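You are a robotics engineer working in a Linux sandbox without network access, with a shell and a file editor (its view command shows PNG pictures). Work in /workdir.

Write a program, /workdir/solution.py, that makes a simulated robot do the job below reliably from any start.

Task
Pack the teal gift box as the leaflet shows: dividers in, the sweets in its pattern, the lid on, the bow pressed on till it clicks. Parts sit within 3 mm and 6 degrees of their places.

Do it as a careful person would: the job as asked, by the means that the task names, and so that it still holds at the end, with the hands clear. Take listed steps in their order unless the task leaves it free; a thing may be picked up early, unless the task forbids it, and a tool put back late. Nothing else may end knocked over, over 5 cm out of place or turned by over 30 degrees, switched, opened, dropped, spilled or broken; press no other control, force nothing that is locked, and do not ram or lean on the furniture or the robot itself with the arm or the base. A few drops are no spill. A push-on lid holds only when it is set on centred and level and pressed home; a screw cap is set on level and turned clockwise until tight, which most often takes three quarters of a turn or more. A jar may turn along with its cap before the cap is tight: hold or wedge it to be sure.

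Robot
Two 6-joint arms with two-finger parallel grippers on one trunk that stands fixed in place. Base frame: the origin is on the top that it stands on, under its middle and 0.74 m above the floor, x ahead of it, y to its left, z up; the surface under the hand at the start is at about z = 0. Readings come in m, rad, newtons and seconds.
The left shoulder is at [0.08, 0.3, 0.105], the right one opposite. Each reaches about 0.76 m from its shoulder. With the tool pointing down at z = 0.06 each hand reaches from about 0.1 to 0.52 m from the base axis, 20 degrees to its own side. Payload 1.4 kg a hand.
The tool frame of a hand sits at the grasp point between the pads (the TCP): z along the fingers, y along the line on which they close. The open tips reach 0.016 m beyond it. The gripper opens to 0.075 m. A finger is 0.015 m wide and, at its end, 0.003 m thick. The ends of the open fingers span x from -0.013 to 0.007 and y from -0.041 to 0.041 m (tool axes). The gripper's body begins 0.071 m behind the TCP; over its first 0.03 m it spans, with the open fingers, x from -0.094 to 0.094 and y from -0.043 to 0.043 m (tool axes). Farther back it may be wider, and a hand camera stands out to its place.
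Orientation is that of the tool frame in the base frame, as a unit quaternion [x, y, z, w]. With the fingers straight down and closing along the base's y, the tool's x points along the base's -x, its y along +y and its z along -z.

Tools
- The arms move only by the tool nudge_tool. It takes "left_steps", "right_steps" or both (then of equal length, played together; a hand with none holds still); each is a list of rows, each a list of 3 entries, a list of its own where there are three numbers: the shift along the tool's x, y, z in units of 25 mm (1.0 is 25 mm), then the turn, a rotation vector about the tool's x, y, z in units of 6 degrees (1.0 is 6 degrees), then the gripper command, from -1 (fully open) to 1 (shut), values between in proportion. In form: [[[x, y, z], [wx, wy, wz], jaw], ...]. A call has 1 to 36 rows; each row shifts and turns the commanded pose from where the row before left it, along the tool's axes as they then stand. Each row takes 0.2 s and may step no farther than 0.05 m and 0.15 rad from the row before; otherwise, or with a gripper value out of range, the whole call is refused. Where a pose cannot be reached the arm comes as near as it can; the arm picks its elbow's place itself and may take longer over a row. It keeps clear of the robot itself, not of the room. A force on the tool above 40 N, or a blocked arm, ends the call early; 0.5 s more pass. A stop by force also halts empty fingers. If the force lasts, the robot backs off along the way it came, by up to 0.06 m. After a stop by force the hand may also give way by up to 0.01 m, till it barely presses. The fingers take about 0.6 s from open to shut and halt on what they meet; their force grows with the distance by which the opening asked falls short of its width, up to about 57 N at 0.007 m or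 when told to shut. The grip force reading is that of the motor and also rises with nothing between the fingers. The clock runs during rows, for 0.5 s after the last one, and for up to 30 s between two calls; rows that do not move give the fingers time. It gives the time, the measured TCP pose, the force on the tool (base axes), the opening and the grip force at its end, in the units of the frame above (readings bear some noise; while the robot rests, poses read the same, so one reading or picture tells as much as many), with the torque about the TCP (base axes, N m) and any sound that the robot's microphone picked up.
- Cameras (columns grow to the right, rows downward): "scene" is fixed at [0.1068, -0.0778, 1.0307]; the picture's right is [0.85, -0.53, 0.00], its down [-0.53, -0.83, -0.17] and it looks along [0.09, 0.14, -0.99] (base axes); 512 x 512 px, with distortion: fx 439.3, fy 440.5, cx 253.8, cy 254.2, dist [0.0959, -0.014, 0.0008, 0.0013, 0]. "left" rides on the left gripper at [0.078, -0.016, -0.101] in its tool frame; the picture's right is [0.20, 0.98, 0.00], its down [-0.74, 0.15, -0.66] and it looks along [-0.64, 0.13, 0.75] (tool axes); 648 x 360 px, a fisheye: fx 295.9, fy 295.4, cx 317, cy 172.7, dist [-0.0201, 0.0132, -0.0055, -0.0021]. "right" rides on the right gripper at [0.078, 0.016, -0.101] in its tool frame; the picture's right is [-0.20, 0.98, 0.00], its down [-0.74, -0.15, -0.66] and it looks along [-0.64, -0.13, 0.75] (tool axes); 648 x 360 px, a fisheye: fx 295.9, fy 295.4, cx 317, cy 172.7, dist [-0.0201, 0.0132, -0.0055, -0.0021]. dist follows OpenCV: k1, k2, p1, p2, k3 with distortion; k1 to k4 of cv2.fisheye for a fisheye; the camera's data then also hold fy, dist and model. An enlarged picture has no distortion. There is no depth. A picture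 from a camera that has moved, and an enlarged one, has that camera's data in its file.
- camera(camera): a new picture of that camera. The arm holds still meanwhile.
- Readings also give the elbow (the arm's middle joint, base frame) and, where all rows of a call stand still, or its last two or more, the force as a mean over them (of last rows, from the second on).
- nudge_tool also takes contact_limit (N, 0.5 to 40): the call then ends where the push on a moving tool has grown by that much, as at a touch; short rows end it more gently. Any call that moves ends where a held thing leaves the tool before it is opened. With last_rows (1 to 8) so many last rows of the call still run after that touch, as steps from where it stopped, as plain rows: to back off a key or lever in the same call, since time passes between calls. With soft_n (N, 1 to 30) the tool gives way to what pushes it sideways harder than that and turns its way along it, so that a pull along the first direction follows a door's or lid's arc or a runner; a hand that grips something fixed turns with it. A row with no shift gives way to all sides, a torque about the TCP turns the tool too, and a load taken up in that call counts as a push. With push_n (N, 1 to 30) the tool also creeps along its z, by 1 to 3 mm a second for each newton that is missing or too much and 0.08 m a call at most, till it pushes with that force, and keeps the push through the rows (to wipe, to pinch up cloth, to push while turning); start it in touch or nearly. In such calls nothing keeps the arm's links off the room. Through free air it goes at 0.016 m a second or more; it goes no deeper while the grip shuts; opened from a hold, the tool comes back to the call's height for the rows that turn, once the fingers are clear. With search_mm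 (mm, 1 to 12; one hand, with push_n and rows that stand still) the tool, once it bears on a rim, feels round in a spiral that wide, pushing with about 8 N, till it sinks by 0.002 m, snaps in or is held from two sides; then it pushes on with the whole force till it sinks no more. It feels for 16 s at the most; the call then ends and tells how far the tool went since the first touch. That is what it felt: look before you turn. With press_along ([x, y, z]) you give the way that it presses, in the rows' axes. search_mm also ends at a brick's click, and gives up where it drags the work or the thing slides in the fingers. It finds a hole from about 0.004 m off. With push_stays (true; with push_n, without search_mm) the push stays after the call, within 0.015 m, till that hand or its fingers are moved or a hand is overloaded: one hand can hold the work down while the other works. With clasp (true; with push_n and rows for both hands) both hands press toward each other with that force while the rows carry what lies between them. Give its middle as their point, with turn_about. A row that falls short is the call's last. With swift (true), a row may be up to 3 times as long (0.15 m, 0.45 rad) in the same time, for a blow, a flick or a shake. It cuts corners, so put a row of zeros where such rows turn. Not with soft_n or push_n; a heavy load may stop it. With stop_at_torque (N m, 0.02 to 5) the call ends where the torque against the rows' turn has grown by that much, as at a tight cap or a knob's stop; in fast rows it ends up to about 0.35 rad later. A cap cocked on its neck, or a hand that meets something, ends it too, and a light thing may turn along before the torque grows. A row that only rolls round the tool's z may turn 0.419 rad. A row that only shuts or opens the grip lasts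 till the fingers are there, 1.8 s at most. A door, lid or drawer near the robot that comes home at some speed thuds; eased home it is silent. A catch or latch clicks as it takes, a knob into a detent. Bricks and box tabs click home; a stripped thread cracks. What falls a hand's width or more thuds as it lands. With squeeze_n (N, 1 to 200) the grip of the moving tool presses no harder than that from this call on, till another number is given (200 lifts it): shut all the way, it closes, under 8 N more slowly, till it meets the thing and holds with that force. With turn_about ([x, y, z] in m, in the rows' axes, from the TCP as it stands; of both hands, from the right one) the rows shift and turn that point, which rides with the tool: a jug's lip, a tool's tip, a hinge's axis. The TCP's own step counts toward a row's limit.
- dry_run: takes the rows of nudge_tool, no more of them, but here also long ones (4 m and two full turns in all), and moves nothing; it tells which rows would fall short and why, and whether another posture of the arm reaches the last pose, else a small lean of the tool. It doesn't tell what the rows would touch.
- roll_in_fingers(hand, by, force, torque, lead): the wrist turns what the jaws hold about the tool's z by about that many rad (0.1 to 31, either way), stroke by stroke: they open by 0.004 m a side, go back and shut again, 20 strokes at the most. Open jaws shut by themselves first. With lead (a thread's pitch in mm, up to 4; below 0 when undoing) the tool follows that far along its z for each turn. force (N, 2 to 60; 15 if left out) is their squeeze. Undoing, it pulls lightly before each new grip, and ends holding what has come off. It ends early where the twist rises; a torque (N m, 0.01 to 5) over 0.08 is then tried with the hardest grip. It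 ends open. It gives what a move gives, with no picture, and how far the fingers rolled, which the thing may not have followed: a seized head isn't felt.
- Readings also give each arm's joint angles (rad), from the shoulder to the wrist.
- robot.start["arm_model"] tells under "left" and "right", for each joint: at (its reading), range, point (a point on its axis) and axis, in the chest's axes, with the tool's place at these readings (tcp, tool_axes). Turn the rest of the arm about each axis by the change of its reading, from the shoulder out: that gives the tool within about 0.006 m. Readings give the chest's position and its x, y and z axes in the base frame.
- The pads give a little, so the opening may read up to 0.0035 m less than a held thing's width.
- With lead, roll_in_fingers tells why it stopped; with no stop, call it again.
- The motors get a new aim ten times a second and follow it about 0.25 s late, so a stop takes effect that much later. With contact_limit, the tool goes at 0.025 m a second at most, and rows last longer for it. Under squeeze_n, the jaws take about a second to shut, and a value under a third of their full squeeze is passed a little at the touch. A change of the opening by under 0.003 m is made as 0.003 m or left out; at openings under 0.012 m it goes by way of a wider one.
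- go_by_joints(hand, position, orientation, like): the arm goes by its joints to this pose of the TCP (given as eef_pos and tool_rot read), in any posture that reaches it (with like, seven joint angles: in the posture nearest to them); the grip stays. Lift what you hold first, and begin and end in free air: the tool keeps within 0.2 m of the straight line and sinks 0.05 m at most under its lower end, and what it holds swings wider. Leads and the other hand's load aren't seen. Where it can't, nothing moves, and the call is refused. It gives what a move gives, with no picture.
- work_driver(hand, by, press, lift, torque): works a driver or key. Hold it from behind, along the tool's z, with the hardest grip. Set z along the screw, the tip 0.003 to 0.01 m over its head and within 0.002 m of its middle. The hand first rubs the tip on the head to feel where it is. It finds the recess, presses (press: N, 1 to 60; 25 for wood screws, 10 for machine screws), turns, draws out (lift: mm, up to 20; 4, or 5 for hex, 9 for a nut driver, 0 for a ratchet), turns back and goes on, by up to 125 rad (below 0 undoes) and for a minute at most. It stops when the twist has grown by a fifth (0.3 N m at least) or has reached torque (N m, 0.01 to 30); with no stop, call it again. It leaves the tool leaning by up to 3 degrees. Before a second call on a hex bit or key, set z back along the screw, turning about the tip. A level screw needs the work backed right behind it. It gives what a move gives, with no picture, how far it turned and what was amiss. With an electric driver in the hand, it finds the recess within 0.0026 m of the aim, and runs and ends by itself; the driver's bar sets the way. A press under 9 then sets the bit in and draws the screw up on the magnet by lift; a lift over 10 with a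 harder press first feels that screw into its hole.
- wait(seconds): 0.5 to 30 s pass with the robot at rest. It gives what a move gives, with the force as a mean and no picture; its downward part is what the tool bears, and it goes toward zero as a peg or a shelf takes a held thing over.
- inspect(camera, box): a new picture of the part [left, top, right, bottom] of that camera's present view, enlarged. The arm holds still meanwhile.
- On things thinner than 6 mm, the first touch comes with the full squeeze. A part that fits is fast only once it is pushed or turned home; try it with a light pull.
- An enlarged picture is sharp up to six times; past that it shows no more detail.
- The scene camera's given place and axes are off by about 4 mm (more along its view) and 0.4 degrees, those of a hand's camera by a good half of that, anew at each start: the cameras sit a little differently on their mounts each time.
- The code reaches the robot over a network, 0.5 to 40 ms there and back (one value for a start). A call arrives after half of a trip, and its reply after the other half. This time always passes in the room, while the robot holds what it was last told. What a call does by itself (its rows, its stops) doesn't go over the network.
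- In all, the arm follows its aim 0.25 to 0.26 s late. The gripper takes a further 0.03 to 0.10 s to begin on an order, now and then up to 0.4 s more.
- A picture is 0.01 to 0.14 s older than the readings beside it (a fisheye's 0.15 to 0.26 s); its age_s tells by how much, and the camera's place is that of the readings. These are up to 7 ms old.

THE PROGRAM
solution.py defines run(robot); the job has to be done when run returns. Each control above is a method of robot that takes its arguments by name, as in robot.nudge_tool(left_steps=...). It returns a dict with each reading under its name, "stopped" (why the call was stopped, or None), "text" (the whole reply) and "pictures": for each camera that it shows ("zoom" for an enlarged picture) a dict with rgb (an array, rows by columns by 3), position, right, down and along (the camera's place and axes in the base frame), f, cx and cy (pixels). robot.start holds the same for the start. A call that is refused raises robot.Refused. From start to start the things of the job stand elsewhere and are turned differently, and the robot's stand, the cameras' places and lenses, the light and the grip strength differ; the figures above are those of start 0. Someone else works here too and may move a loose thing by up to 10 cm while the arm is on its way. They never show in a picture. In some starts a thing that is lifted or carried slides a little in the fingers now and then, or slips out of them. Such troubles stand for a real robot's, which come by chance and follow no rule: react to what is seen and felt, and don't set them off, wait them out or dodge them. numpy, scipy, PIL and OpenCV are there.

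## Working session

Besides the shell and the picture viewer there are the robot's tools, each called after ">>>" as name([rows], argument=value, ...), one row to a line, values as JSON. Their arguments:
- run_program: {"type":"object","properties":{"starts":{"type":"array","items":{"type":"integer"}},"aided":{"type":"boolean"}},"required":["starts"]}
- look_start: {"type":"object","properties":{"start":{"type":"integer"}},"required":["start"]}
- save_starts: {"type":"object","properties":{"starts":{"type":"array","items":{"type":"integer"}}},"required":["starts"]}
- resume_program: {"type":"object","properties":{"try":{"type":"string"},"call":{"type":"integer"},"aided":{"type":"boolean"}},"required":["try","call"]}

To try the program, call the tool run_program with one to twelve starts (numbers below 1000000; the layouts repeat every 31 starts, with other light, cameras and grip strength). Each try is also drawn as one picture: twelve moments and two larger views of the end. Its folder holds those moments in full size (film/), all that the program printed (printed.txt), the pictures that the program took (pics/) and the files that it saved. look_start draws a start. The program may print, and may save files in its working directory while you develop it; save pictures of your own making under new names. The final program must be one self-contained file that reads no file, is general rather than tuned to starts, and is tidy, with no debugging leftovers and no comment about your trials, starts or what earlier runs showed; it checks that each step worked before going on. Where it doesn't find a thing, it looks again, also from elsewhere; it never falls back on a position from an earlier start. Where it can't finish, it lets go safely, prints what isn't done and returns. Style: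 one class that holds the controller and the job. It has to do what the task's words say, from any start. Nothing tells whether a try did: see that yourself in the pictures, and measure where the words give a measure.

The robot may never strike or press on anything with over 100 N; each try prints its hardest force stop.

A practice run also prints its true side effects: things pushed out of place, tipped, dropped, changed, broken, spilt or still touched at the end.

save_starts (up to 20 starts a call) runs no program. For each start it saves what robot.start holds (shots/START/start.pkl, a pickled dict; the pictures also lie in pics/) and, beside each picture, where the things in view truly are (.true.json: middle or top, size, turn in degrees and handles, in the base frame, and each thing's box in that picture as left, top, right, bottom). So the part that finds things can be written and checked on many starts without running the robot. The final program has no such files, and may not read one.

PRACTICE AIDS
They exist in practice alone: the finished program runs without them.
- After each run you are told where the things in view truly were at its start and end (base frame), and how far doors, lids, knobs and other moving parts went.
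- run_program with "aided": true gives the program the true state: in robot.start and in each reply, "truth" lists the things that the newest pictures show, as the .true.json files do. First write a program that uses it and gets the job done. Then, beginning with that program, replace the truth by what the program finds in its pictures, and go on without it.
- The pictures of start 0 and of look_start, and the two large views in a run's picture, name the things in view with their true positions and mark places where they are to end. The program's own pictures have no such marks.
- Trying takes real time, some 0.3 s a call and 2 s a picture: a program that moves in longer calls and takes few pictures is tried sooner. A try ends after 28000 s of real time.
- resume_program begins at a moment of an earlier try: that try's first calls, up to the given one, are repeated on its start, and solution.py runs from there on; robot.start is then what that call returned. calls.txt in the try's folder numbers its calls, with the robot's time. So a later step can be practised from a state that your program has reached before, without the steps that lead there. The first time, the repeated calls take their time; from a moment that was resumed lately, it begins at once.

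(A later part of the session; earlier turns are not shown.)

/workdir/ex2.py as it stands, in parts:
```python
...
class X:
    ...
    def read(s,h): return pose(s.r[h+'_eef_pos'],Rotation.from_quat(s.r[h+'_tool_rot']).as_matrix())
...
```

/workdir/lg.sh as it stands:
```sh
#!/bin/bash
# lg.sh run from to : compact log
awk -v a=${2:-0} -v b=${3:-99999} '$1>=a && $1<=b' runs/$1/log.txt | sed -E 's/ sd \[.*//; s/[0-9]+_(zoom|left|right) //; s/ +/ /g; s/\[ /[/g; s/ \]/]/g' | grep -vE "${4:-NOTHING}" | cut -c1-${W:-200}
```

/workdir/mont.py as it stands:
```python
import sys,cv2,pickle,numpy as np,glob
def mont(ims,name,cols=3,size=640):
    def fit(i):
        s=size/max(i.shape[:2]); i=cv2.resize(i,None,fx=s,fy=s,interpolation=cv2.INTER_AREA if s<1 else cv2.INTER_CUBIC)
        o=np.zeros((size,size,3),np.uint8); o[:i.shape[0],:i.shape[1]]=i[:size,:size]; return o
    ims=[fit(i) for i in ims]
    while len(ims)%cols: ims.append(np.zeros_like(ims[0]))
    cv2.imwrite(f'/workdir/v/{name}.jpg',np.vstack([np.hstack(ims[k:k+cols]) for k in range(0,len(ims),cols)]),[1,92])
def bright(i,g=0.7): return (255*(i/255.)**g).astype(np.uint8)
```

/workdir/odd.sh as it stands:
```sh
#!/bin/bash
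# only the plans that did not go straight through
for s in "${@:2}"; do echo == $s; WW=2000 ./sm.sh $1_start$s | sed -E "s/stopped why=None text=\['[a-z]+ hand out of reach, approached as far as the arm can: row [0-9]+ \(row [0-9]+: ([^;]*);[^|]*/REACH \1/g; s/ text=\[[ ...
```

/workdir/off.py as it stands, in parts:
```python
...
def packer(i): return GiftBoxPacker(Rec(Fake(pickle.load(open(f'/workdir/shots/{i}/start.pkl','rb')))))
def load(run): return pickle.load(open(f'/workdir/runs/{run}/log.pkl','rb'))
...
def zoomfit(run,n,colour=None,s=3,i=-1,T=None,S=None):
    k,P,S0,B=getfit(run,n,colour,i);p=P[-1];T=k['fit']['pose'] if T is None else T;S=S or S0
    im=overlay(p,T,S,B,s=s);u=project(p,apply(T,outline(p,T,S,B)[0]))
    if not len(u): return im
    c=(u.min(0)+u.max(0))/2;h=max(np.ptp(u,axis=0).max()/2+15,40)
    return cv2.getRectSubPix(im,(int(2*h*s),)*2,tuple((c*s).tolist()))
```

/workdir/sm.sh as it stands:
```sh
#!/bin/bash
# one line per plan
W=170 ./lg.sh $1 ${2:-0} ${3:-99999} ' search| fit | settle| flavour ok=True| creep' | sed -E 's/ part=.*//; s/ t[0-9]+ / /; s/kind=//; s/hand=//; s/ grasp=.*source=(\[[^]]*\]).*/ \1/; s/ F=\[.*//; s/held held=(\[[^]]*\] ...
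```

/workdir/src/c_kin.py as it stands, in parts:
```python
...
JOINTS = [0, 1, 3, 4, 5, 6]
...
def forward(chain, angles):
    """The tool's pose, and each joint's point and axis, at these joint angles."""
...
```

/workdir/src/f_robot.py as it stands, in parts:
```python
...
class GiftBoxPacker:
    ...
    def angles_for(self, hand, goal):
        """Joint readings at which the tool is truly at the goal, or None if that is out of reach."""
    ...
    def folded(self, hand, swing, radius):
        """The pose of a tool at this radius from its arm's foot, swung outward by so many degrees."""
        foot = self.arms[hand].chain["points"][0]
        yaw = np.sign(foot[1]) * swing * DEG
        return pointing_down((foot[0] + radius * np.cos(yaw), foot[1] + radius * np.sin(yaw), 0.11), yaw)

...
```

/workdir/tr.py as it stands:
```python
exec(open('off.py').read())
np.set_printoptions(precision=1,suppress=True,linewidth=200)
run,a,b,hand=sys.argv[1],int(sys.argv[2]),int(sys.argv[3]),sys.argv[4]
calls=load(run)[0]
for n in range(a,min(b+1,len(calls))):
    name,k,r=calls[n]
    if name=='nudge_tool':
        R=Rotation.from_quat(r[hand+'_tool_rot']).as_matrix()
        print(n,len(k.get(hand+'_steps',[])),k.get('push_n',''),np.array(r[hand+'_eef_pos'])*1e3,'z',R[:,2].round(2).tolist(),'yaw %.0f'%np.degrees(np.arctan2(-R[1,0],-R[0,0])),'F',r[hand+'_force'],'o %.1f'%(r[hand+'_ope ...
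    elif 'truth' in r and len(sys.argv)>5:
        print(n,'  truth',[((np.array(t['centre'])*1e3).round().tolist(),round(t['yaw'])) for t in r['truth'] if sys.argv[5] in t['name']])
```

```bash
cd /workdir; ls runs | tail -20; for s in 62 63 64 66 72 74 76 80; do grep -h " check " runs/023_start$s/log.txt | grep true | sed -E 's/ +/ /g; s/\[ /[/g' | awk -v s=$s '{print s, $0}' ; done | sed -E 's/ t[0-9]+ check//; s/tilt=[0-9.]+//' | grep -vE "true \[[^]]* 1[345]\.[0-9]*\]" | head -70
```

```text
020_start35
020_start38
020_start41
020_start46
020_start53
020_start55
020_start61
021_start31
021_start38
021_start46
021_start55
022_start46
023_start62
023_start63
023_start64
023_start66
023_start72
023_start74
023_start76
023_start80
62 89 miss=[-0.3 0.2 0.5]  est [-0.3 -23.3 5.5] true [0.6 -23.2 14. ]
63 74 miss=[-0.2 -0.3 0.2]  est [-0.2 -23.8 5.2] true [1.1 -24. 14. ]
63 103 miss=[-0.9 0.1 0.5]  est [-0.9 23.6 5.5] true [-0.6 23. 14. ]
63 127 miss=[-0.5 -0.1 0.5]  est [0.1 -0.5 5.5] true [0.1 -1. 14. ]
63 162 miss=[-0.5 -0.1 1.4]  est [-46.9 -0.5 6.4] true [-47.1 -0.3 14. ]
63 186 miss=[-0.2 -0.1 0.5]  est [47.1 -0.2 5.5] true [47.2 -0.7 14. ]
63 215 miss=[-0.1 -0.6 0.1]  est [-70.6 46.4 5.1] true [-71.5 47.1 20. ]
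63 239 miss=[-1.6 -0.5 0. ]  est [68.9 46.5 5. ] true [67.9 46.9 20. ]
64 73 miss=[0.5 0.2 1.4]  est [0.5 -23.3 6.4] true [0.1 -23.5 14. ]
64 99 miss=[0.5 0.4 0.4]  est [0.5 23.9 5.4] true [-0.1 23.5 14. ]
64 158 miss=[0.9 1.1 1.6]  est [-48.1 0.9 6.6] true [-47.1 -0.2 14. ]
64 390 miss=[0. 0.3 1.6]  est [46.7 0. 6.6] true [47.5 0.5 14. ]
64 419 miss=[0.7 2. -0.1]  est [-69.8 49. 4.9] true [-70.1 49.4 20. ]
64 452 miss=[-0.3 1.9 0.2]  est [70.2 48.9 5.2] true [69.8 48.6 20. ]
64 483 miss=[0.9 0.5 -0.1]  est [-69.6 -46.5 4.9] true [-70.3 -46.4 20. ]
64 512 miss=[-0.3 0.9 -0. ]  est [70.2 -46.1 5. ] true [69.9 -46.3 20. ]
64 556 miss=[1. -0.6 -0.1]  est [-22.5 46.4 4.9] true [-22.6 45.8 20. ]
64 584 miss=[-1.1 0.4 0. ]  est [-71.6 0.4 5. ] true [-72.3 -0.5 20. ]
64 620 miss=[0.2 0.7 0.3]  est [70.7 0.7 5.3] true [69.9 -0.9 20. ]
64 649 miss=[0.3 0.7 -0.1]  est [23.8 -46.3 4.9] true [21.4 -46.6 20. ]
64 682 miss=[0.1 0.8 0.3]  est [23.6 47.8 5.3] true [156.6 -273.2 19. ]
64 739 miss=[0.4 -0.2 -0.1]  est [-23.1 -0.2 4.9] true [-23.8 -0.7 20. ]
64 773 miss=[-4.5 -3.8 0. ]  est [19. -3.8 5. ] true [17.3 -5. 20. ]
64 777 miss=[-6.3 -3.4 0. ]  est [17.2 -3.4 5. ] true [17.3 -5. 20. ]
64 882 miss=[0.8 0.1 -0.1]  est [24.3 0.1 4.9] true [23.5 -0.3 20. ]
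64 911 miss=[-0.8 0. 0. ]  est [-24.3 -47. 5. ] true [-23.8 -0.7 20. ]
66 92 miss=[1. -0.2 0.6]  est [1. -23.7 5.6] true [0.8 -22.6 14. ]
66 116 miss=[0.6 0. 0.9]  est [0.6 23.5 5.9] true [-0.1 23.3 14. ]
66 151 miss=[0.3 0.5 2.4]  est [-0.5 0.3 7.4] true [1.4 0. 14. ]
66 171 miss=[0.6 0.5 2. ]  est [-47.5 0.6 7. ] true [-47.4 0.5 14. ]
66 192 miss=[-0.1 0.9 2.7]  est [46.1 -0.1 7.7] true [46.7 0.2 14. ]
66 215 miss=[-0.3 0.2 -0.1]  est [-70.8 47.2 4.9] true [-70.3 46.4 20. ]
66 268 miss=[0.3 -0. -0.1]  est [70.8 47. 4.9] true [70.6 46.3 20. ]
66 292 miss=[-0.8 -0.9 -0.1]  est [-71.3 -47.9 4.9] true [-71.2 -48.5 20. ]
66 372 miss=[0.5 -0.1 0.1]  est [71. -47.1 5.1] true [71. -47. 20.]
66 398 miss=[0.1 0.1 0.1]  est [-23.4 47.1 5.1] true [-24.2 45.9 20. ]
66 425 miss=[-0.6 -0.1 0.3]  est [-71.1 -0.1 5.3] true [-71.4 -0.4 20. ]
66 489 miss=[-2.9 3.7 0.3]  est [67.6 3.7 5.3] true [67.1 3.3 20. ]
66 493 miss=[-9.6 6.8 -0.2]  est [60.9 6.8 4.8] true [67.1 3.3 20. ]
66 560 miss=[-0.3 -0.7 0.1]  est [70.2 -0.7 5.1] true [70. -0.9 20. ]
66 594 miss=[-0.6 1.2 0.3]  est [22.9 -45.8 5.3] true [22.6 -46.7 20. ]
66 631 miss=[0.8 1.1 0.3]  est [24.3 48.1 5.3] true [186.3 -99.3 19. ]
66 662 miss=[-0.2 0.1 0.1]  est [-23.7 0.1 5.1] true [-24. -0.4 20. ]
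66 686 miss=[2.1 0.7 0.1]  est [25.6 0.7 5.1] true [24.8 -0.3 20. ]
66 720 miss=[-0.2 5.1 0.3]  est [-23.7 -41.9 5.3] true [-24. -0. 20.]
66 724 miss=[-0.9 4.2 0.4]  est [-24.4 -42.8 5.4] true [-24. -0. 20.]
66 751 miss=[1. -0.2 0.1]  est [-22.5 -47.2 5.1] true [-24. 0. 20.]
72 111 miss=[-0.6 -0.2 0.5]  est [-0.6 -23.7 5.5] true [0.2 -23. 14. ]
72 139 miss=[-0.8 -0. 0.4]  est [-0.8 23.5 5.4] true [-0.3 24. 14. ]
72 169 miss=[-0.8 0.3 0.8]  est [-0.3 -0.8 5.8] true [-1. -0.1 14. ]
72 192 miss=[-0.1 -0.3 1.5]  est [-46.7 -0.1 6.5] true [-48. -1.5 14. ]
72 217 miss=[-0.4 -0.2 1.3]  est [47.2 -0.4 6.3] true [47.1 -0.5 14. ]
72 245 miss=[1.2 -0.2 -0.1]  est [-69.3 46.8 4.9] true [-70.5 46.4 20. ]
72 273 miss=[-1. -0.3 -0.3]  est [69.5 46.7 4.7] true [69.6 47.7 20. ]
72 297 miss=[-0.3 -1.1 -0.1]  est [-70.8 -48.1 4.9] true [-70.6 -47.8 20. ]
72 342 miss=[-0.4 0.1 0. ]  est [70.1 -46.9 5. ] true [70.5 -45.4 20. ]
72 365 miss=[0.5 0.4 -0.2]  est [-23. 47.4 4.8] true [-23.5 47.8 20. ]
72 395 miss=[0.8 -0.4 -0. ]  est [-69.7 -0.4 5. ] true [-71.1 0.3 20. ]
72 480 miss=[-0.1 -1. -0.1]  est [70.4 -1. 4.9] true [70.1 0.7 20. ]
72 513 miss=[3. -0.1 0.2]  est [26.5 -47.1 5.2] true [24.5 -46.8 20. ]
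72 517 miss=[1.6 0.7 0.9]  est [25.1 -46.3 5.9] true [24.5 -46.8 20. ]
72 565 miss=[-0.6 -0. 0. ]  est [22.9 47. 5. ] true [22.6 47.2 20. ]
72 591 miss=[2.3 -1.5 0.2]  est [-21.2 -1.5 5.2] true [-21. -1.1 20. ]
72 595 miss=[3. -0.2 1. ]  est [-20.5 -0.2 6. ] true [-21. -1.1 20. ]
72 621 miss=[-0. -0.3 -0. ]  est [23.5 -0.3 5. ] true [24. 0.3 20. ]
72 652 miss=[0.4 -0.8 0.2]  est [-23.1 -0.8 5.2] true [24. 0.3 20. ]
72 710 miss=[0.8 -0.3 -0.1]  est [-22.7 -47.3 4.9] true [24. 0.3 20. ]
74 98 miss=[1. -0.8 0.8]  est [1. -24.3 5.8] true [-0.1 -23.4 14. ]
74 122 miss=[0.3 0.2 0.6]  est [0.3 23.7 5.6] true [0.1 23.4 14. ]
74 165 miss=[-0.3 1. 2.3]  est [-48. -0.3 7.3] true [-47.5 -0.6 14. ]
```

```bash
cd /workdir && ls runs/023_start76 runs/023_start76/film | head -30; cat runs/023_start76/printed.txt | tail -5; grep -n "stopped" runs/023_start76/log.txt | head -8 | cut -c1-330; grep -n "stopped" runs/023_start80/log.txt | head -5 | cut -c1-330; python -c "
from mont import *
import cv2
mont([cv2.imread('shots/%d/pics/000_scene.png'%i) for i in (14,18)],'a',2,700)"
```

```text
runs/023_start76:
calls.txt
film
film.png
log.pkl
log.txt
pics
printed.txt
solution.py

runs/023_start76/film:
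00_0s.png
01_42s.png
02_77s.png
03_136s.png
04_214s.png
05_273s.png
06_385s.png
07_485s.png
08_670s.png
09_925s.png
10_1028s.png
11_1143s.png
es)} of the {kind.name} parts could not be placed")
<run_path>.Unfinished: 3 of the chocolate parts could not be placed

real 1571 s cpu 102
10:23 t52 stopped why=stopped in row 10 (right hand): the arm was blocked; the commanded pose is now the measured one text=['the right forearm leant on something, up to 13 N', 'stopped in row 10 (right hand): the arm was blocked; the commanded pose is now the measured one']
2:1 t6 stopped why=stopped in row 27 (right hand): the arm was blocked; the commanded pose is now the measured one text=['the right forearm leant on something, up to 10 N', 'stopped in row 27 (right hand): the arm was blocked; the commanded pose is now the measured one']
11:22 t48 stopped why=stopped in row 10 (right hand): the arm was blocked; the commanded pose is now the measured one text=['the right forearm leant on something, up to 27 N', 'stopped in row 10 (right hand): the arm was blocked; the commanded pose is now the measured one']
19:34 t77 stopped why=stopped in row 4 (right hand): the arm was blocked; the commanded pose is now the measured one text=['the right forearm leant on something, up to 17 N', 'stopped in row 4 (right hand): the arm was blocked; the commanded pose is now the measured one']
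25:49 t84 stopped why=stopped in row 6 (right hand): the arm was blocked; the commanded pose is now the measured one text=['the right forearm leant on something, up to 18 N', 'stopped in row 6 (right hand): the arm was blocked; the commanded pose is now the measured one']
28:64 t121 stopped why=stopped in row 4 (right hand): the arm was blocked; the commanded pose is now the measured one text=['the right forearm leant on something, up to 21 N', 'stopped in row 4 (right hand): the arm was blocked; the commanded pose is now the measured one']
```

View /workdir/v/a.jpg

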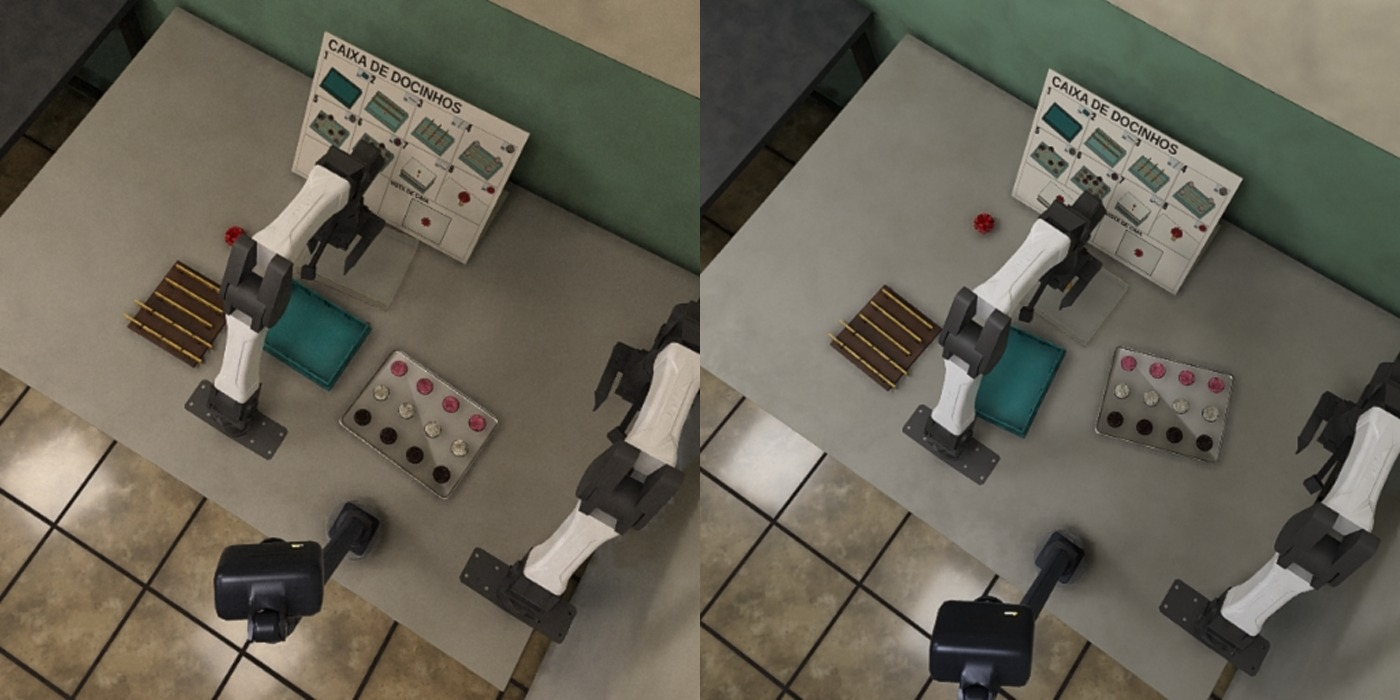

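```bash
cd /workdir && cat > t31.py <<'E'
exec(open('off.py').read())
np.set_printoptions(precision=0,suppress=True,linewidth=200)
p=packer(14)
for run in ('023_start76','023_start80'):
    calls=load(run)[0]
    for n,(name,k,r) in enumerate(calls[:70]):
        if 'leant' in r.get('text',''):
            q=np.array(r['right_joint angles'])[JOINTS]
            T,P,A=forward(p.arms['right'].chain,q)
            print(run,n,np.degrees(q),'tcp',T[:3,3]*1e3,'pts',(P[2:]*1e3).round().tolist())
print(p.arms['right'].chain['range'].round(2).tolist())
for hand,st in (('right',[(95,.12),(105,.125),(60,.13),(45,.12),(30,.11),(0,.1),(0,.13),(20,.13)]),):
  for s in st:
    q=p.angles_for(hand,p.folded(hand,*s))
    if q is None: print(s,None);continue
    T,P,A=forward(p.arms[hand].chain,q);print(s,np.degrees(q),(P[2:]*1e3).round().tolist())
E
python t31.py; python -c "
from mont import *
import cv2
mont([cv2.imread('shots/%d/pics/000_right.png'%i) for i in (14,18)]+[cv2.imread('runs/023_start80/film/0%s.png'%s) for s in ('1_21s',)if 0],'a',2,700)"; ls runs/023_start80/film
```

```text
023_start76 23 [-87. -23. 126.  74.  89.   5.] tcp [  74. -438.  112.] pts [[55.0, -215.0, 347.0], [70.0, -467.0, 355.0], [72.0, -511.0, 283.0], [71.0, -473.0, 245.0]]
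023_start80 1 [-75. -23. 126.  76.  90.  -1.] tcp [  92. -425.  110.] pts [[39.0, -222.0, 349.0], [104.0, -465.0, 351.0], [114.0, -504.0, 277.0], [104.0, -466.0, 241.0]]
023_start80 22 [-75. -23. 125.  74.  89.  -0.] tcp [ 100. -434.  113.] pts [[38.0, -218.0, 347.0], [103.0, -462.0, 356.0], [114.0, -505.0, 285.0], [106.0, -469.0, 247.0]]
023_start80 34 [-78. -24. 125.  75.  89.  -0.] tcp [  92. -433.  115.] pts [[42.0, -216.0, 347.0], [95.0, -462.0, 357.0], [105.0, -505.0, 286.0], [97.0, -468.0, 248.0]]
023_start80 49 [-73. -23. 125.  74.  89.   0.] tcp [ 104. -436.  113.] pts [[36.0, -220.0, 348.0], [108.0, -461.0, 356.0], [121.0, -504.0, 286.0], [111.0, -469.0, 247.0]]
023_start80 64 [-79. -24. 125.  75.  89.   0.] tcp [  88. -433.  116.] pts [[44.0, -215.0, 346.0], [91.0, -462.0, 358.0], [99.0, -505.0, 287.0], [93.0, -468.0, 249.0]]
023_start80 67 [-81. -24. 125.  76.  89.   0.] tcp [  84. -433.  116.] pts [[46.0, -213.0, 346.0], [86.0, -462.0, 359.0], [93.0, -505.0, 287.0], [88.0, -468.0, 250.0]]
[[-2.58, 3.02], [-1.54, 2.06], [0.03, 3.05], [-1.54, 1.54], [0.03, 3.11], [-2.06, 2.06]]
(95, 0.12) [-95. -24. 127.  77.  90.  -0.] [[68.0, -212.0, 346.0], [46.0, -463.0, 350.0], [42.0, -503.0, 276.0], [46.0, -463.0, 241.0]]
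(105, 0.125) [-105.  -23.  126.   77.   90.   -0.] [[81.0, -220.0, 348.0], [16.0, -463.0, 350.0], [6.0, -501.0, 276.0], [16.0, -463.0, 241.0]]
(60, 0.13) [-60. -22. 126.  76.  90.  -0.] [[21.0, -232.0, 350.0], [147.0, -451.0, 350.0], [167.0, -485.0, 276.0], [147.0, -451.0, 241.0]]
(45, 0.12) [-45. -24. 127.  77.  90.  -0.] [[-2.0, -238.0, 346.0], [176.0, -416.0, 350.0], [204.0, -444.0, 276.0], [176.0, -416.0, 241.0]]
(30, 0.11) [-30. -27. 128.  78.  90.  -0.] [[-25.0, -251.0, 341.0], [193.0, -377.0, 350.0], [227.0, -397.0, 276.0], [193.0, -377.0, 241.0]]
(0, 0.1) [ -0. -29. 130.  79.  90.  -0.] [[-48.0, -300.0, 336.0], [204.0, -300.0, 350.0], [243.0, -300.0, 276.0], [204.0, -300.0, 241.0]]
(0, 0.13) [ -0. -22. 126.  76.  90.  -0.] [[-18.0, -300.0, 350.0], [234.0, -300.0, 350.0], [273.0, -300.0, 276.0], [234.0, -300.0, 241.0]]
(20, 0.13) [-20. -22. 126.  76.  90.  -0.] [[-14.0, -273.0, 350.0], [223.0, -360.0, 350.0], [260.0, -373.0, 276.0], [223.0, -360.0, 241.0]]
00_0s.png
01_32s.png
02_77s.png
03_110s.png
04_144s.png
05_221s.png
06_278s.png
07_402s.png
08_514s.png
09_640s.png
10_888s.png
11_978s.png
```

View /workdir/runs/023_start80/film.png

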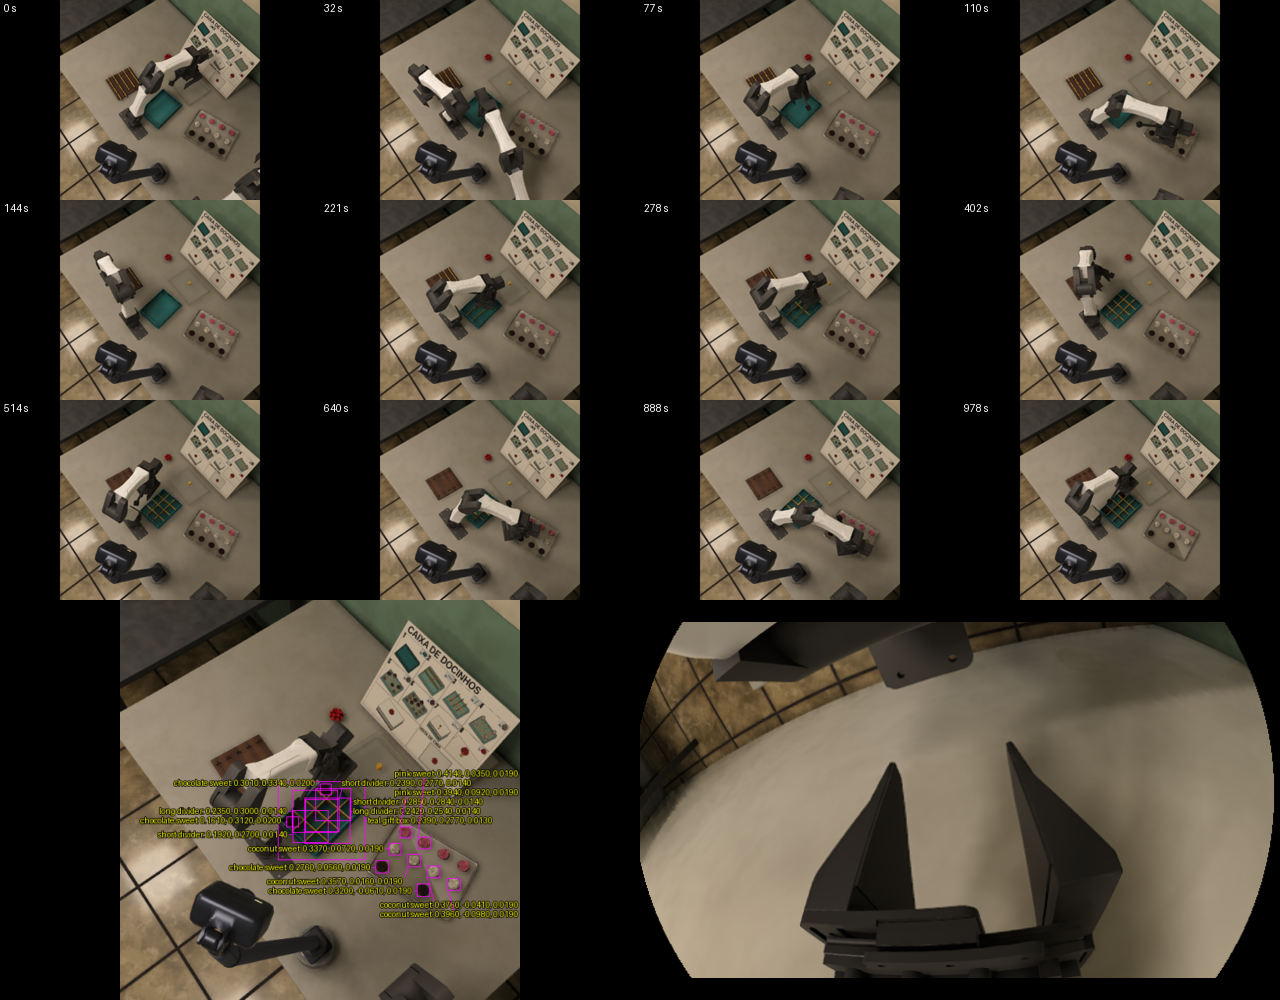

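```bash
cd /workdir && WW=330 ./sm.sh 023_start76 | sed -E "s/stopped why=[^|]*/STOP/g" | tail -22 | cut -c1-250; echo; W=150 ./lg.sh 023_start66 770 830 | head -50
```

```text
|STOP|calibrated sighted=6 shift=[0.1 -0. -0.2 0.1 0. -0.]
43 long left 0.197 [117.9 501.5 8.]|D[0.3 -1.1 -0.2]|G1.9|H[-33.6 -0.1 22.8]|D[-0.4 0. -1.4]|C[-0. -0.5 1.2] 0.2 T[0.8 -24. 14.]
70 long left 0.214 [153. 503. 8.]|D[0.5 -0.5 -0.2]|G1.9|H[-34.2 -0.1 22.9]|D[-0.6 -0.1 -1.]|C[-0.4 0.3 0.8] 0.3 T[0.2 24. 14.]
100 short left 0.068 [188. 502.5 8.]|D[0. 0.2 0.3]|G1.9|H[-8.8 -0. 22.4]|D[-2. 0.3 -11.4]|~part 0.775|H[-10.5 -0. 22.1]|D[-0.2 -0.4 -11.1]|~part 0.767|H[-12.2 0.1 21.3]|D[0.8 -0.3 -1.9]|C[-3. 1.1 3.1] 0.2 T[0. 0. 14.]
149 short left 0.092 [258. 503. 8.]|D[-0.6 -0.9 -0.6]|G1.9|H[-8.2 -0. 23.3]|D[0.2 0.4 -1.5]|C[-0.7 0.2 1.8] 0.2 T[-47. 0.4 14.]
173 short left 0.101 [223. 503. 8.]|D[0.2 -0.4 -1.]|G1.9|H[-7.8 -0. 24.1]|D[-0.7 0. -0.8]|C[1.7 1.1 2.1] 0.2 T[46. 0.6 14.]
200 chocolate left 0.018 [180. 31. 4.]|D[0. 1. 0.5]|G31.0|FAIL None
217 chocolate left 0.015 [174.5 -29. 4.]|D[-0.2 -0.1 0.6]|G31.7|FAIL None
235 chocolate left 2.026 [174.8 -28.8 4.]|D[0.7 -0.3 1.3]|G31.7|FAIL None
253 chocolate left 2.023 [178. 34. 4.]|D[0.2 1.1 -0.6]|G29.4|H[2.4 1. 28.]|D[-1.4 0. -0.7]|C[1.9 1.7 -0.] 0.0 T[-68.7 47.6 20.]|C[1.4 1.6 -0.6] 0.0 T[-68.7 47.6 20.]
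281 chocolate left 0.009 [186. 90.5 4.]|D[0.3 0.7 -0.4]|G29.1|H[5.6 1. 28.3]|D[-0.9 -0.2 -2.]|C[-2.5 0.4 0.] 0.0 T[68.4 46.4 20.]|C[-2.9 0.6 -0.4] 0.0 T[68.4 46.4 20.]
311 chocolate left 0.009 [321.7 202.5 4.6]|FAIL None
327 chocolate left 4.036 [319. 202.5 4.]|FAIL None
344 chocolate right 5.834 [174.5 -29. 4.]|D[-1.1 1.3 -0.5]|G26.6|H[3.4 0.2 29.3]|D[2. -0.3 -26.4]|H[3.1 0.3 29.4]|D[0.4 -0.6 -26.2]|H[3.2 0.3 29.3]|D[0.5 -1.4 -25.9]|H[3.2 0.3 29.3]|D[0.7 -1.4 -26.3]|FAIL ('left', 0)
462 chocolate right 6.854 [173.5 -29. 4.]|D[-0.2 0. -0.8]|G26.2|H[6.6 -0.1 29.7]|D[-3.3 -5.3 -26.]|H[6.3 -0.1 29.4]|D[-2.8 -7.2 -22.]|~part 0.311|~part 0.203|H[4.1 -0.3 28.6]|D[-3.3 -4.6 -23.7]|FAIL ('right', 0)
590 chocolate left 8.606 [329. 216.5 4.]|D[-3.1 0.8 -0.7]|G34.9|FAIL None
608 chocolate left 10.579 [319.5 217.5 4.]|FAIL None
621 chocolate left 12.579 [319.5 217.5 4.]|FAIL None


770 t1486 fit veiled teal share 0.99 n 352 d [1.4 -1.2 0.] [-0.3 -0.1 0.4]
771 t1486 fit gold share 0.87 n 20 d [0.1 0. -0.2] [-0. -0. 0.]
771 t1486 fit trim share 0.50 n 583 d [-0.3 -0.1 0.1] [0.3 -0. 0.3]
774 t1491 fit veiled teal share 0.99 n 446 d [0.6 -0.6 0.4] [-0.1 0.1 -0.1]
775 t1491 fit gold share 0.83 n 19 d [0.1 0.1 0.] [-0. 0.1 -0.]
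775 t1491 fit trim share 0.63 n 624 d [-0.1 1.1 -0.5] [-0.1 -0.2 0.3]
775 t1491 settle miss=[-0.6 -2. 2.2 -0.1 -0.2 -0.4] error=3.382
778 t1495 fit veiled teal share 1.00 n 439 d [-0.3 0.1 0.] [0. -0. 0.]
779 t1495 fit gold share 0.83 n 19 d [0.2 -0.2 0.] [0.2 0.1 -0.]
779 t1495 fit trim share 0.58 n 616 d [-0.2 -0.5 0.3] [-0.1 -0.1 -0.1]
779 t1495 settle miss=[0.3 0.6 -0.2 -0. -0. 0.2] error=0.995
779 t1495 held held=[7. 0.2 57.4] [64.7 -157.9 -5.5] opening=16.9
780 t1499 creep miss=[-0.7 0. -1.5]
781 t1500 down miss=[-0.3 0.3 -1.] F=[3.2, -0.8, 0.6]
782 t1503 pressed miss=[-0.5 0.5 -0.2] F=13.0 clicked=False
787 t1510 fit veiled teal share 0.68 n 267 d [0. -0.2 -0.2] [-0.2 0.2 -0.]
788 t1510 fit gold share 0.79 n 49 d [-0.6 0.2 0.4] [0. 0.3 0.2]
788 t1510 fit trim share 0.45 n 293 d [-0.3 0.5 -0.2] [-0. 0.4 0.1]
791 t1516 fit veiled teal share 0.90 n 284 d [1.1 -0.2 0.8] [-0.2 -0. 0.2]
792 t1516 fit gold share 0.77 n 47 d [-0.9 0.1 0.9] [0.1 0.4 -0.]
792 t1516 fit trim share 0.78 n 374 d [0.1 0.4 -0.9] [-0. -0. -0.3]
792 t1516 check miss=[0.3 0.5 0.3] tilt=0.135
792 t1516 search name=bow looks=1 found=[[522.0, 368.0]]
792 t1516 plan kind=bow hand=left cost=0.455 grasp=[-2.7 0. 19.6] [0. 170. 0.] source=[522.1 368.4 0.] [0. 0. 0.] index=0
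794 t1525 fit red share 0.72 n 122 d [0. 0.2 -1.2] [0.1 -0.1 -0.2]
796 t1532 fit red share 0.72 n 132 d [-1. 0.8 -0.9] [-0.1 -0.3 0.2]
796 t1532 settle miss=[-0.1 1.8 -1.2 -0.3 0.2 0.3] error=2.008
798 t1535 fit red share 0.74 n 133 d [-0.7 0.1 -0.] [-0. 0. 0.1]
798 t1535 settle miss=[1. -0.2 -1. -0.1 -0.2 0.] error=1.257
799 t1538 creep miss=[1.3 0.2 0.8]
800 t1539 down miss=[-1.5 -0. -3.7] part=[520.1 370.3 -0.2] [-0. -0. -76.] F=[-7.3, -0.5, -1.0]
801 t1540 grip opening=43.4 F=55.5 held=[1.9 0. 3.5] [0. 0.3 -0.]
804 t1549 fit trim share 0.53 n 497 d [1.2 -0.9 0.7] [-0.1 -0.1 -0.2]
805 t1549 fit red share 0.65 n 90 d [-0.1 0. -0.1] [0.3 0.8 0.1]
807 t1553 fit trim share 0.44 n 438 d [0.2 0.7 -0.2] [-0.4 0. 0.2]
807 t1553 search name=box looks=0 found=[]
815 t1560 search name=box looks=1 found=[[260.0, 213.0]]
816 t1560 fit veiled teal share 0.82 n 203 d [-1.8 -3.8 0.7] [0.1 0. 0.8]
818 t1568 fit trim share 0.53 n 502 d [-0.6 0.7 -0.6] [-0.1 0.2 0.1]
819 t1568 fit red share 0.67 n 92 d [-0. 0.1 -0.1] [-0.1 0.3 0.1]
821 t1572 fit trim share 0.40 n 355 d [0.2 0.3 -0.6] [-0.4 -0.1 -0.1]
821 t1572 search name=box looks=0 found=[]
829 t1579 search name=box looks=1 found=[[260.0, 213.0]]
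830 t1579 fit veiled teal share 0.82 n 203 d [-1.9 -3.6 0.6] [0.1 0. 0.8]
```

```bash
cd /workdir && W=140 ./lg.sh 023_start76 344 385 ' fit ' | head -20; python tr.py 023_start76 362 385 right; python -c "
import pickle
c=pickle.load(open('runs/023_start76/log.pkl','rb'))[0]
for n in range(362,385):
    if c[n][0]=='nudge_tool': print(n,c[n][2]['right_joint angles'])
"
```

```text
344 t686 search name=chocolate looks=1 found=[[175.0, -29.0], [319.0, 203.0], [168.0, -88.0]]
344 t686 plan kind=chocolate hand=right cost=5.834 grasp=[-7.2 0. 28.1] [0. 153. 0.] source=[174.5 -29. 4.] [0. 0. 60.] index=0
348 t707 flavour ok=True rgb=[26.8 16.4 10.9 138.]
353 t733 flavour ok=True rgb=[26.7 13.6 8.1 107.]
353 t733 settle miss=[1.7 -3.9 -0.2 -0.2 0.4 -0.1] error=4.283
355 t736 flavour ok=True rgb=[28.1 14.5 9.1 107.]
355 t736 settle miss=[0.8 2.4 0.8 0.1 0.3 0.1] error=2.643
357 t739 flavour ok=True rgb=[27.6 14.6 8.9 111.]
357 t739 settle miss=[-0.6 -1.8 -0.1 -0.2 0.1 -0.1] error=1.945
358 t741 creep miss=[-0.6 0.1 -1.9]
359 t742 down miss=[-1.1 1.3 -0.5] part=[170.8 -31.7 4.] [0. 0. -90.] F=[-1.3, 1.3, -0.6]
360 t745 grip opening=26.6 F=7.1 held=[1.3 0. 0.7] [0. 0.5 0.]
365 t755 flavour ok=True rgb=[35.7 20.1 13.3 122.]
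369 t758 flavour ok=True rgb=[33. 18.3 11.9 119.]
369 t758 settle miss=[2. 1.3 -2.6 0.2 -0.5 0.3] error=2.942
373 t762 flavour ok=True rgb=[30.2 16.8 10.9 111.]
373 t762 settle miss=[1.5 0.5 -2.7 0.5 -0.2 -0.2] error=2.152
377 t765 flavour ok=True rgb=[32.7 17.7 11.6 117.]
377 t765 settle miss=[1.5 0.4 -2.9 0.3 0.1 0.] error=2.096
381 t768 flavour ok=True rgb=[36.7 21.2 14.2 129.]
362 0  [  55.1 -435.1  114. ] z [0.0, -0.08, -1.0] yaw -99 F [0.6, -0.6, 1.2] o 74.9   
366 0  [  55.1 -435.   113.9] z [0.0, -0.08, -1.0] yaw -99 F [0.6, -1.4, 0.3] o 74.9   
370 0  [  55.1 -435.   113.9] z [0.0, -0.08, -1.0] yaw -99 F [1.2, -1.5, 1.3] o 74.9   
374 0  [  55.1 -434.9  113.8] z [0.0, -0.08, -1.0] yaw -99 F [-0.7, -1.0, 0.0] o 74.9   
378 0  [  55.1 -434.8  113.8] z [0.0, -0.08, -1.0] yaw -99 F [1.7, -0.6, -0.3] o 74.9   
382 0  [  55.1 -434.8  113.8] z [0.0, -0.08, -1.0] yaw -99 F [-0.2, -0.4, 0.4] o 74.9   
362 [-1.646, -0.435, 0.0, 2.197, 1.304, 1.562, 0.087]
366 [-1.646, -0.435, 0.0, 2.197, 1.304, 1.562, 0.087]
370 [-1.646, -0.435, 0.0, 2.197, 1.304, 1.562, 0.087]
374 [-1.646, -0.435, 0.0, 2.197, 1.304, 1.562, 0.087]
378 [-1.646, -0.435, 0.0, 2.197, 1.304, 1.562, 0.087]
382 [-1.646, -0.436, 0.0, 2.197, 1.304, 1.562, 0.087]
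```

```bash
cd /workdir && W=140 ./lg.sh 023_start76 381 400 ' fit | flav' | head -8; python tr.py 023_start76 378 388 left; python -c "
import pickle
c=pickle.load(open('runs/023_start76/log.pkl','rb'))[0]
for n in range(378,388):
    if c[n][0]=='nudge_tool': print(n,c[n][2]['left_joint angles'])
"; grep -n "truth\|Side\|side" runs/023_start76/printed.txt | head
```

```text
381 t768 settle miss=[1.2 0. -3. 0.3 0. 0.1] error=1.836
385 t772 settle miss=[0.6 -0. -3. -0.1 -0.2 0.1] error=1.216
385 t772 held held=[3.4 0.2 29.3] [0. -179.6 0.] opening=26.6
386 t774 creep miss=[1.3 -0.2 -27.7]
387 t776 down miss=[2. -0.3 -26.4] F=[0.1, -0.5, 27.9]
397 t790 settle miss=[1. -1.7 -2.6 -0.3 0.1 -0.] error=2.464
378 12  [323.  200.   61.3] z [0.02, -0.01, -1.0] yaw 1 F [-1.4, 0.7, 4.4] o 26.6   
382 12  [324.  200.3  60.8] z [0.01, 0.0, -1.0] yaw 1 F [-2.9, 0.3, 6.8] o 26.6   
386 10  [323.4 200.5  59. ] z [0.03, -0.01, -1.0] yaw 1 F [-0.4, -1.3, 24.6] o 26.6   
387 3  [322.7 200.5  58.2] z [0.03, -0.01, -1.0] yaw 1 F [0.1, -0.5, 27.9] o 26.6   
388 8  [324.  200.4  60.6] z [0.03, -0.01, -1.0] yaw 1 F [-5.3, 2.3, 7.4] o 26.6   
378 [0.314, 0.206, 0.0, 1.85, 1.068, 1.571, 0.326]
382 [0.314, 0.215, 0.0, 1.841, 1.075, 1.574, 0.328]
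386 [0.311, 0.197, 0.0, 1.868, 1.047, 1.571, 0.326]
387 [0.312, 0.195, 0.0, 1.874, 1.042, 1.571, 0.326]
```

```bash
cd /workdir && grep -l "left the tool" runs/*/log.txt; grep -H "left the tool" runs/*/log.txt | cut -c1-110; WW=400 ./odd.sh 023 64 66 | grep -v "^|" | cut -c1-300
```

```text
runs/020_start41/log.txt
runs/023_start66/log.txt
runs/020_start41/log.txt:612 t1072 stopped why=stopped in row 16 (right hand): the held thing left the tool; t
runs/023_start66/log.txt:303 t620 stopped why=stopped in row 6 (right hand): the held thing left the tool; the
runs/023_start66/log.txt:506 t1003 stopped why=stopped in row 5 (left hand): the held thing left the tool; the
== 64
158 short left 0.212 [459.9 326.5 8.]|D[0.5 0.3 0.6]|G2.0|H[-9.3 -0.1 22.2]|D[0.1 1.7 -12.]|~part 0.765|H[-10.8 -0.1 21.7]|D[-0. -0.6 -11.6]|~part 0.826|H[-12.4 -0.1 20.9]|D[-0.1 -1.7 -15.7]|surprise value=67.764|H[-12.5 -0. 21.1]|D[-0.7 3. -15.8]|FAIL ('left', 0)
250 short left 0.415 [456.7 328. 8.]|D[-0.4 0. -0.2]|G2.0|~part 0.877|H[44.1 0.1 17.4]|D[-1.2 1.4 -18.8]|H[44. 0.2 17.6]|D[0.3 -0.2 -18.9]|H[44. 0.2 17.7]|D[1.4 -7. -8.1]|~part 0.766|H[44.7 0.1 13.2]|D[-0.5 1.4 -20.]|FAIL ('left', 0)
556 coconut right 0.017 [368.5 -161. 4.]|D[-0.2 1. 0.8]|G29.2|~part 0.672|H[-0.8 -1. 27.5]|D[-0.2 -0.2 -1.2]|C[-1.1 0.4 0.] 0.0 T[-72.3 -0.5 20.]
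682 pink right 0.192 [428.5 -151. 4.]|D[2.7 -0.7 1.7]|G31.6|FAIL None
739 pink right 2.287 [427. -152.5 4.]|D[-0.5 -0.2 -1.4]|G26.5|~part 0.426|~part 0.534|H[-2. -1.3 41.6]|D[-0.1 0.1 2.7]|C[-4.5 -3.8 0.] 0.0 T[17.3 -5. 20.]|C[-6.3 -3.4 0.] 0.0 T[17.3 -5. 20.]
777 pink left 0.008 [232.1 82.6 5.1]|FAIL None
799 pink right 2.285 [233.5 82. 4.]|FAIL None
818 pink left 6.036 [234. 82.5 4.]|FAIL None
838 pink right 8.292 [234.5 82.5 4.]|D[-0.3 -1.8 -3.8]|G26.9|~part 0.656|H[1.6 -0.6 37.3]|D[-0.4 -1.6 1.6]|C[0.8 0.1 -0.1] 0.0 T[23.5 -0.3 20.]
== 66
116 short left 0.145 [145.6 519.8 8.]|FAIL None
215 chocolate left 0.507 [202.5 -177. 4.]|D[0.1 -0.7 2.]|G31.2|FAIL None
292 chocolate right 1.555 [202.1 -175.8 4.]|D[0.7 -0.5 0.2]|G26.3|stopped why=stopped in row 6 (right hand): the held thing left the tool; the commanded pose is now the measured one|FAIL None
313 chocolate left 3.534 [200.5 -175. 4.]|D[1.9 -2.3 4.]|G32.2|FAIL None
425 coconut left 0.405 [260.5 -114.1 4.]|D[1.3 -1.6 3.9]|G31.7|FAIL None
444 coconut right 0.717 [264. -174.5 4.]|D[0.4 0.1 0.1]|G24.6|~part 0.653|flavour ok=False rgb=[57. 45.4 31.5 108.]|H[-2. 0.1 31.7]|D[-0.9 -1.9 -0.7]|C[-2.9 3.7 0.3] 0.0 T[67.1 3.3 20.]|C[-9.6 6.8 -0.2] 0.0 T[67.1 3.3 20.]
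493 coconut left 0.018 [299.8 176.9 4.6]|D[-1.1 0.9 -3.9]|G24.1|stopped why=stopped in row 5 (left hand): the held thing left the tool; the commanded pose is now the measured one|FAIL None
517 coconut left 3.721 [576.8 245.6 4.]|FAIL None
686 pink right 0.716 [324. -172. 4.]|D[0.4 -0.2 0.5]|G25.3|H[-1.9 0.4 31.1]|D[-1.2 -1.8 -2.4]|C[-0.2 5.1 0.3] 0.0 T[-24. -0. 20.]|C[-0.9 4.2 0.4] 0.0 T[-24. -0. 20.]
792 bow left 0.455 [522.1 368.4 0.]|D[-1.5 -0. -3.7]|G43.4|FAIL ('left', 0)
```

```bash
cd /workdir && W=150 ./lg.sh 023_start64 748 772 'teal|flav'; W=150 ./lg.sh 023_start64 850 880 'teal|flav|settle'; cat > t32.py <<'E'
exec(open('off.py').read())
run='023_start64'
calls,notes,_=load(run)
ns=[n for n,t,k in notes if t=='fit' and k['colour']=='rough' and (752<n<770 or 858<n<875)]
print(ns)
mont([zoomfit(run,n,'rough',s=2) for n in ns[:8]],'a',4,400)
E
python t32.py
```

```text
748 t1289 grip opening=26.5 F=7.2 held=[0.5 0. 0.9] [0. 0.4 0.]
753 t1298 displaced slot=part share=0.426
753 t1298 fit rough share 0.60 n 31 d [8.6 -1.5 -5.9] [0.1 -0. 0.]
757 t1301 fit rough share 0.47 n 27 d [0.7 0.1 -1.2] [-0. 0. 0.]
757 t1301 settle miss=[-0.8 -1.2 2.7 -0.1 -0.3 0.] error=1.99
761 t1305 displaced slot=part share=0.534
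761 t1305 fit rough share 0.65 n 43 d [-1.9 0. -3.5] [0.1 -0. -0.]
761 t1305 settle miss=[1.7 0.8 3.7 0.1 -0.1 -0.] error=2.575
765 t1308 fit rough share 0.67 n 44 d [0. 0.1 0.1] [0.1 -0. -0.]
765 t1308 settle miss=[0.6 0.9 -0. -0. 0. -0.] error=1.074
765 t1308 held held=[-2. -1.3 41.6] [0.1 -169.6 0.2] opening=26.5
766 t1311 creep miss=[-0.8 -1.7 -4.4]
767 t1312 down miss=[-0.1 0.1 2.7] F=[0.4, 1.1, -0.4]
854 t1494 displaced slot=part share=0.656
854 t1494 fit rough share 0.76 n 47 d [5.2 -0.7 -3.6] [-0. -0. 0.]
858 t1498 fit rough share 0.71 n 47 d [0.2 0. -0.1] [-0. -0. -0.]
862 t1501 fit rough share 0.79 n 52 d [0. -0. -0.] [-0. -0. -0.]
866 t1505 fit rough share 0.71 n 47 d [-0.2 0. 0.3] [-0.1 -0.1 -0.]
870 t1508 fit rough share 0.74 n 49 d [-0.1 -0. 0.1] [-0. -0.1 -0.]
874 t1512 fit rough share 0.76 n 50 d [0.1 -0. -0.2] [-0.1 -0. -0.]
874 t1512 held held=[1.6 -0.6 37.3] [0. -169.4 -0.1] opening=26.9
875 t1514 creep miss=[-0.5 -1.9 -4.]
876 t1516 down miss=[-0.4 -1.6 1.6] F=[0.3, -1.2, -0.7]
[753, 757, 761, 765, 862, 866, 870, 874]
```

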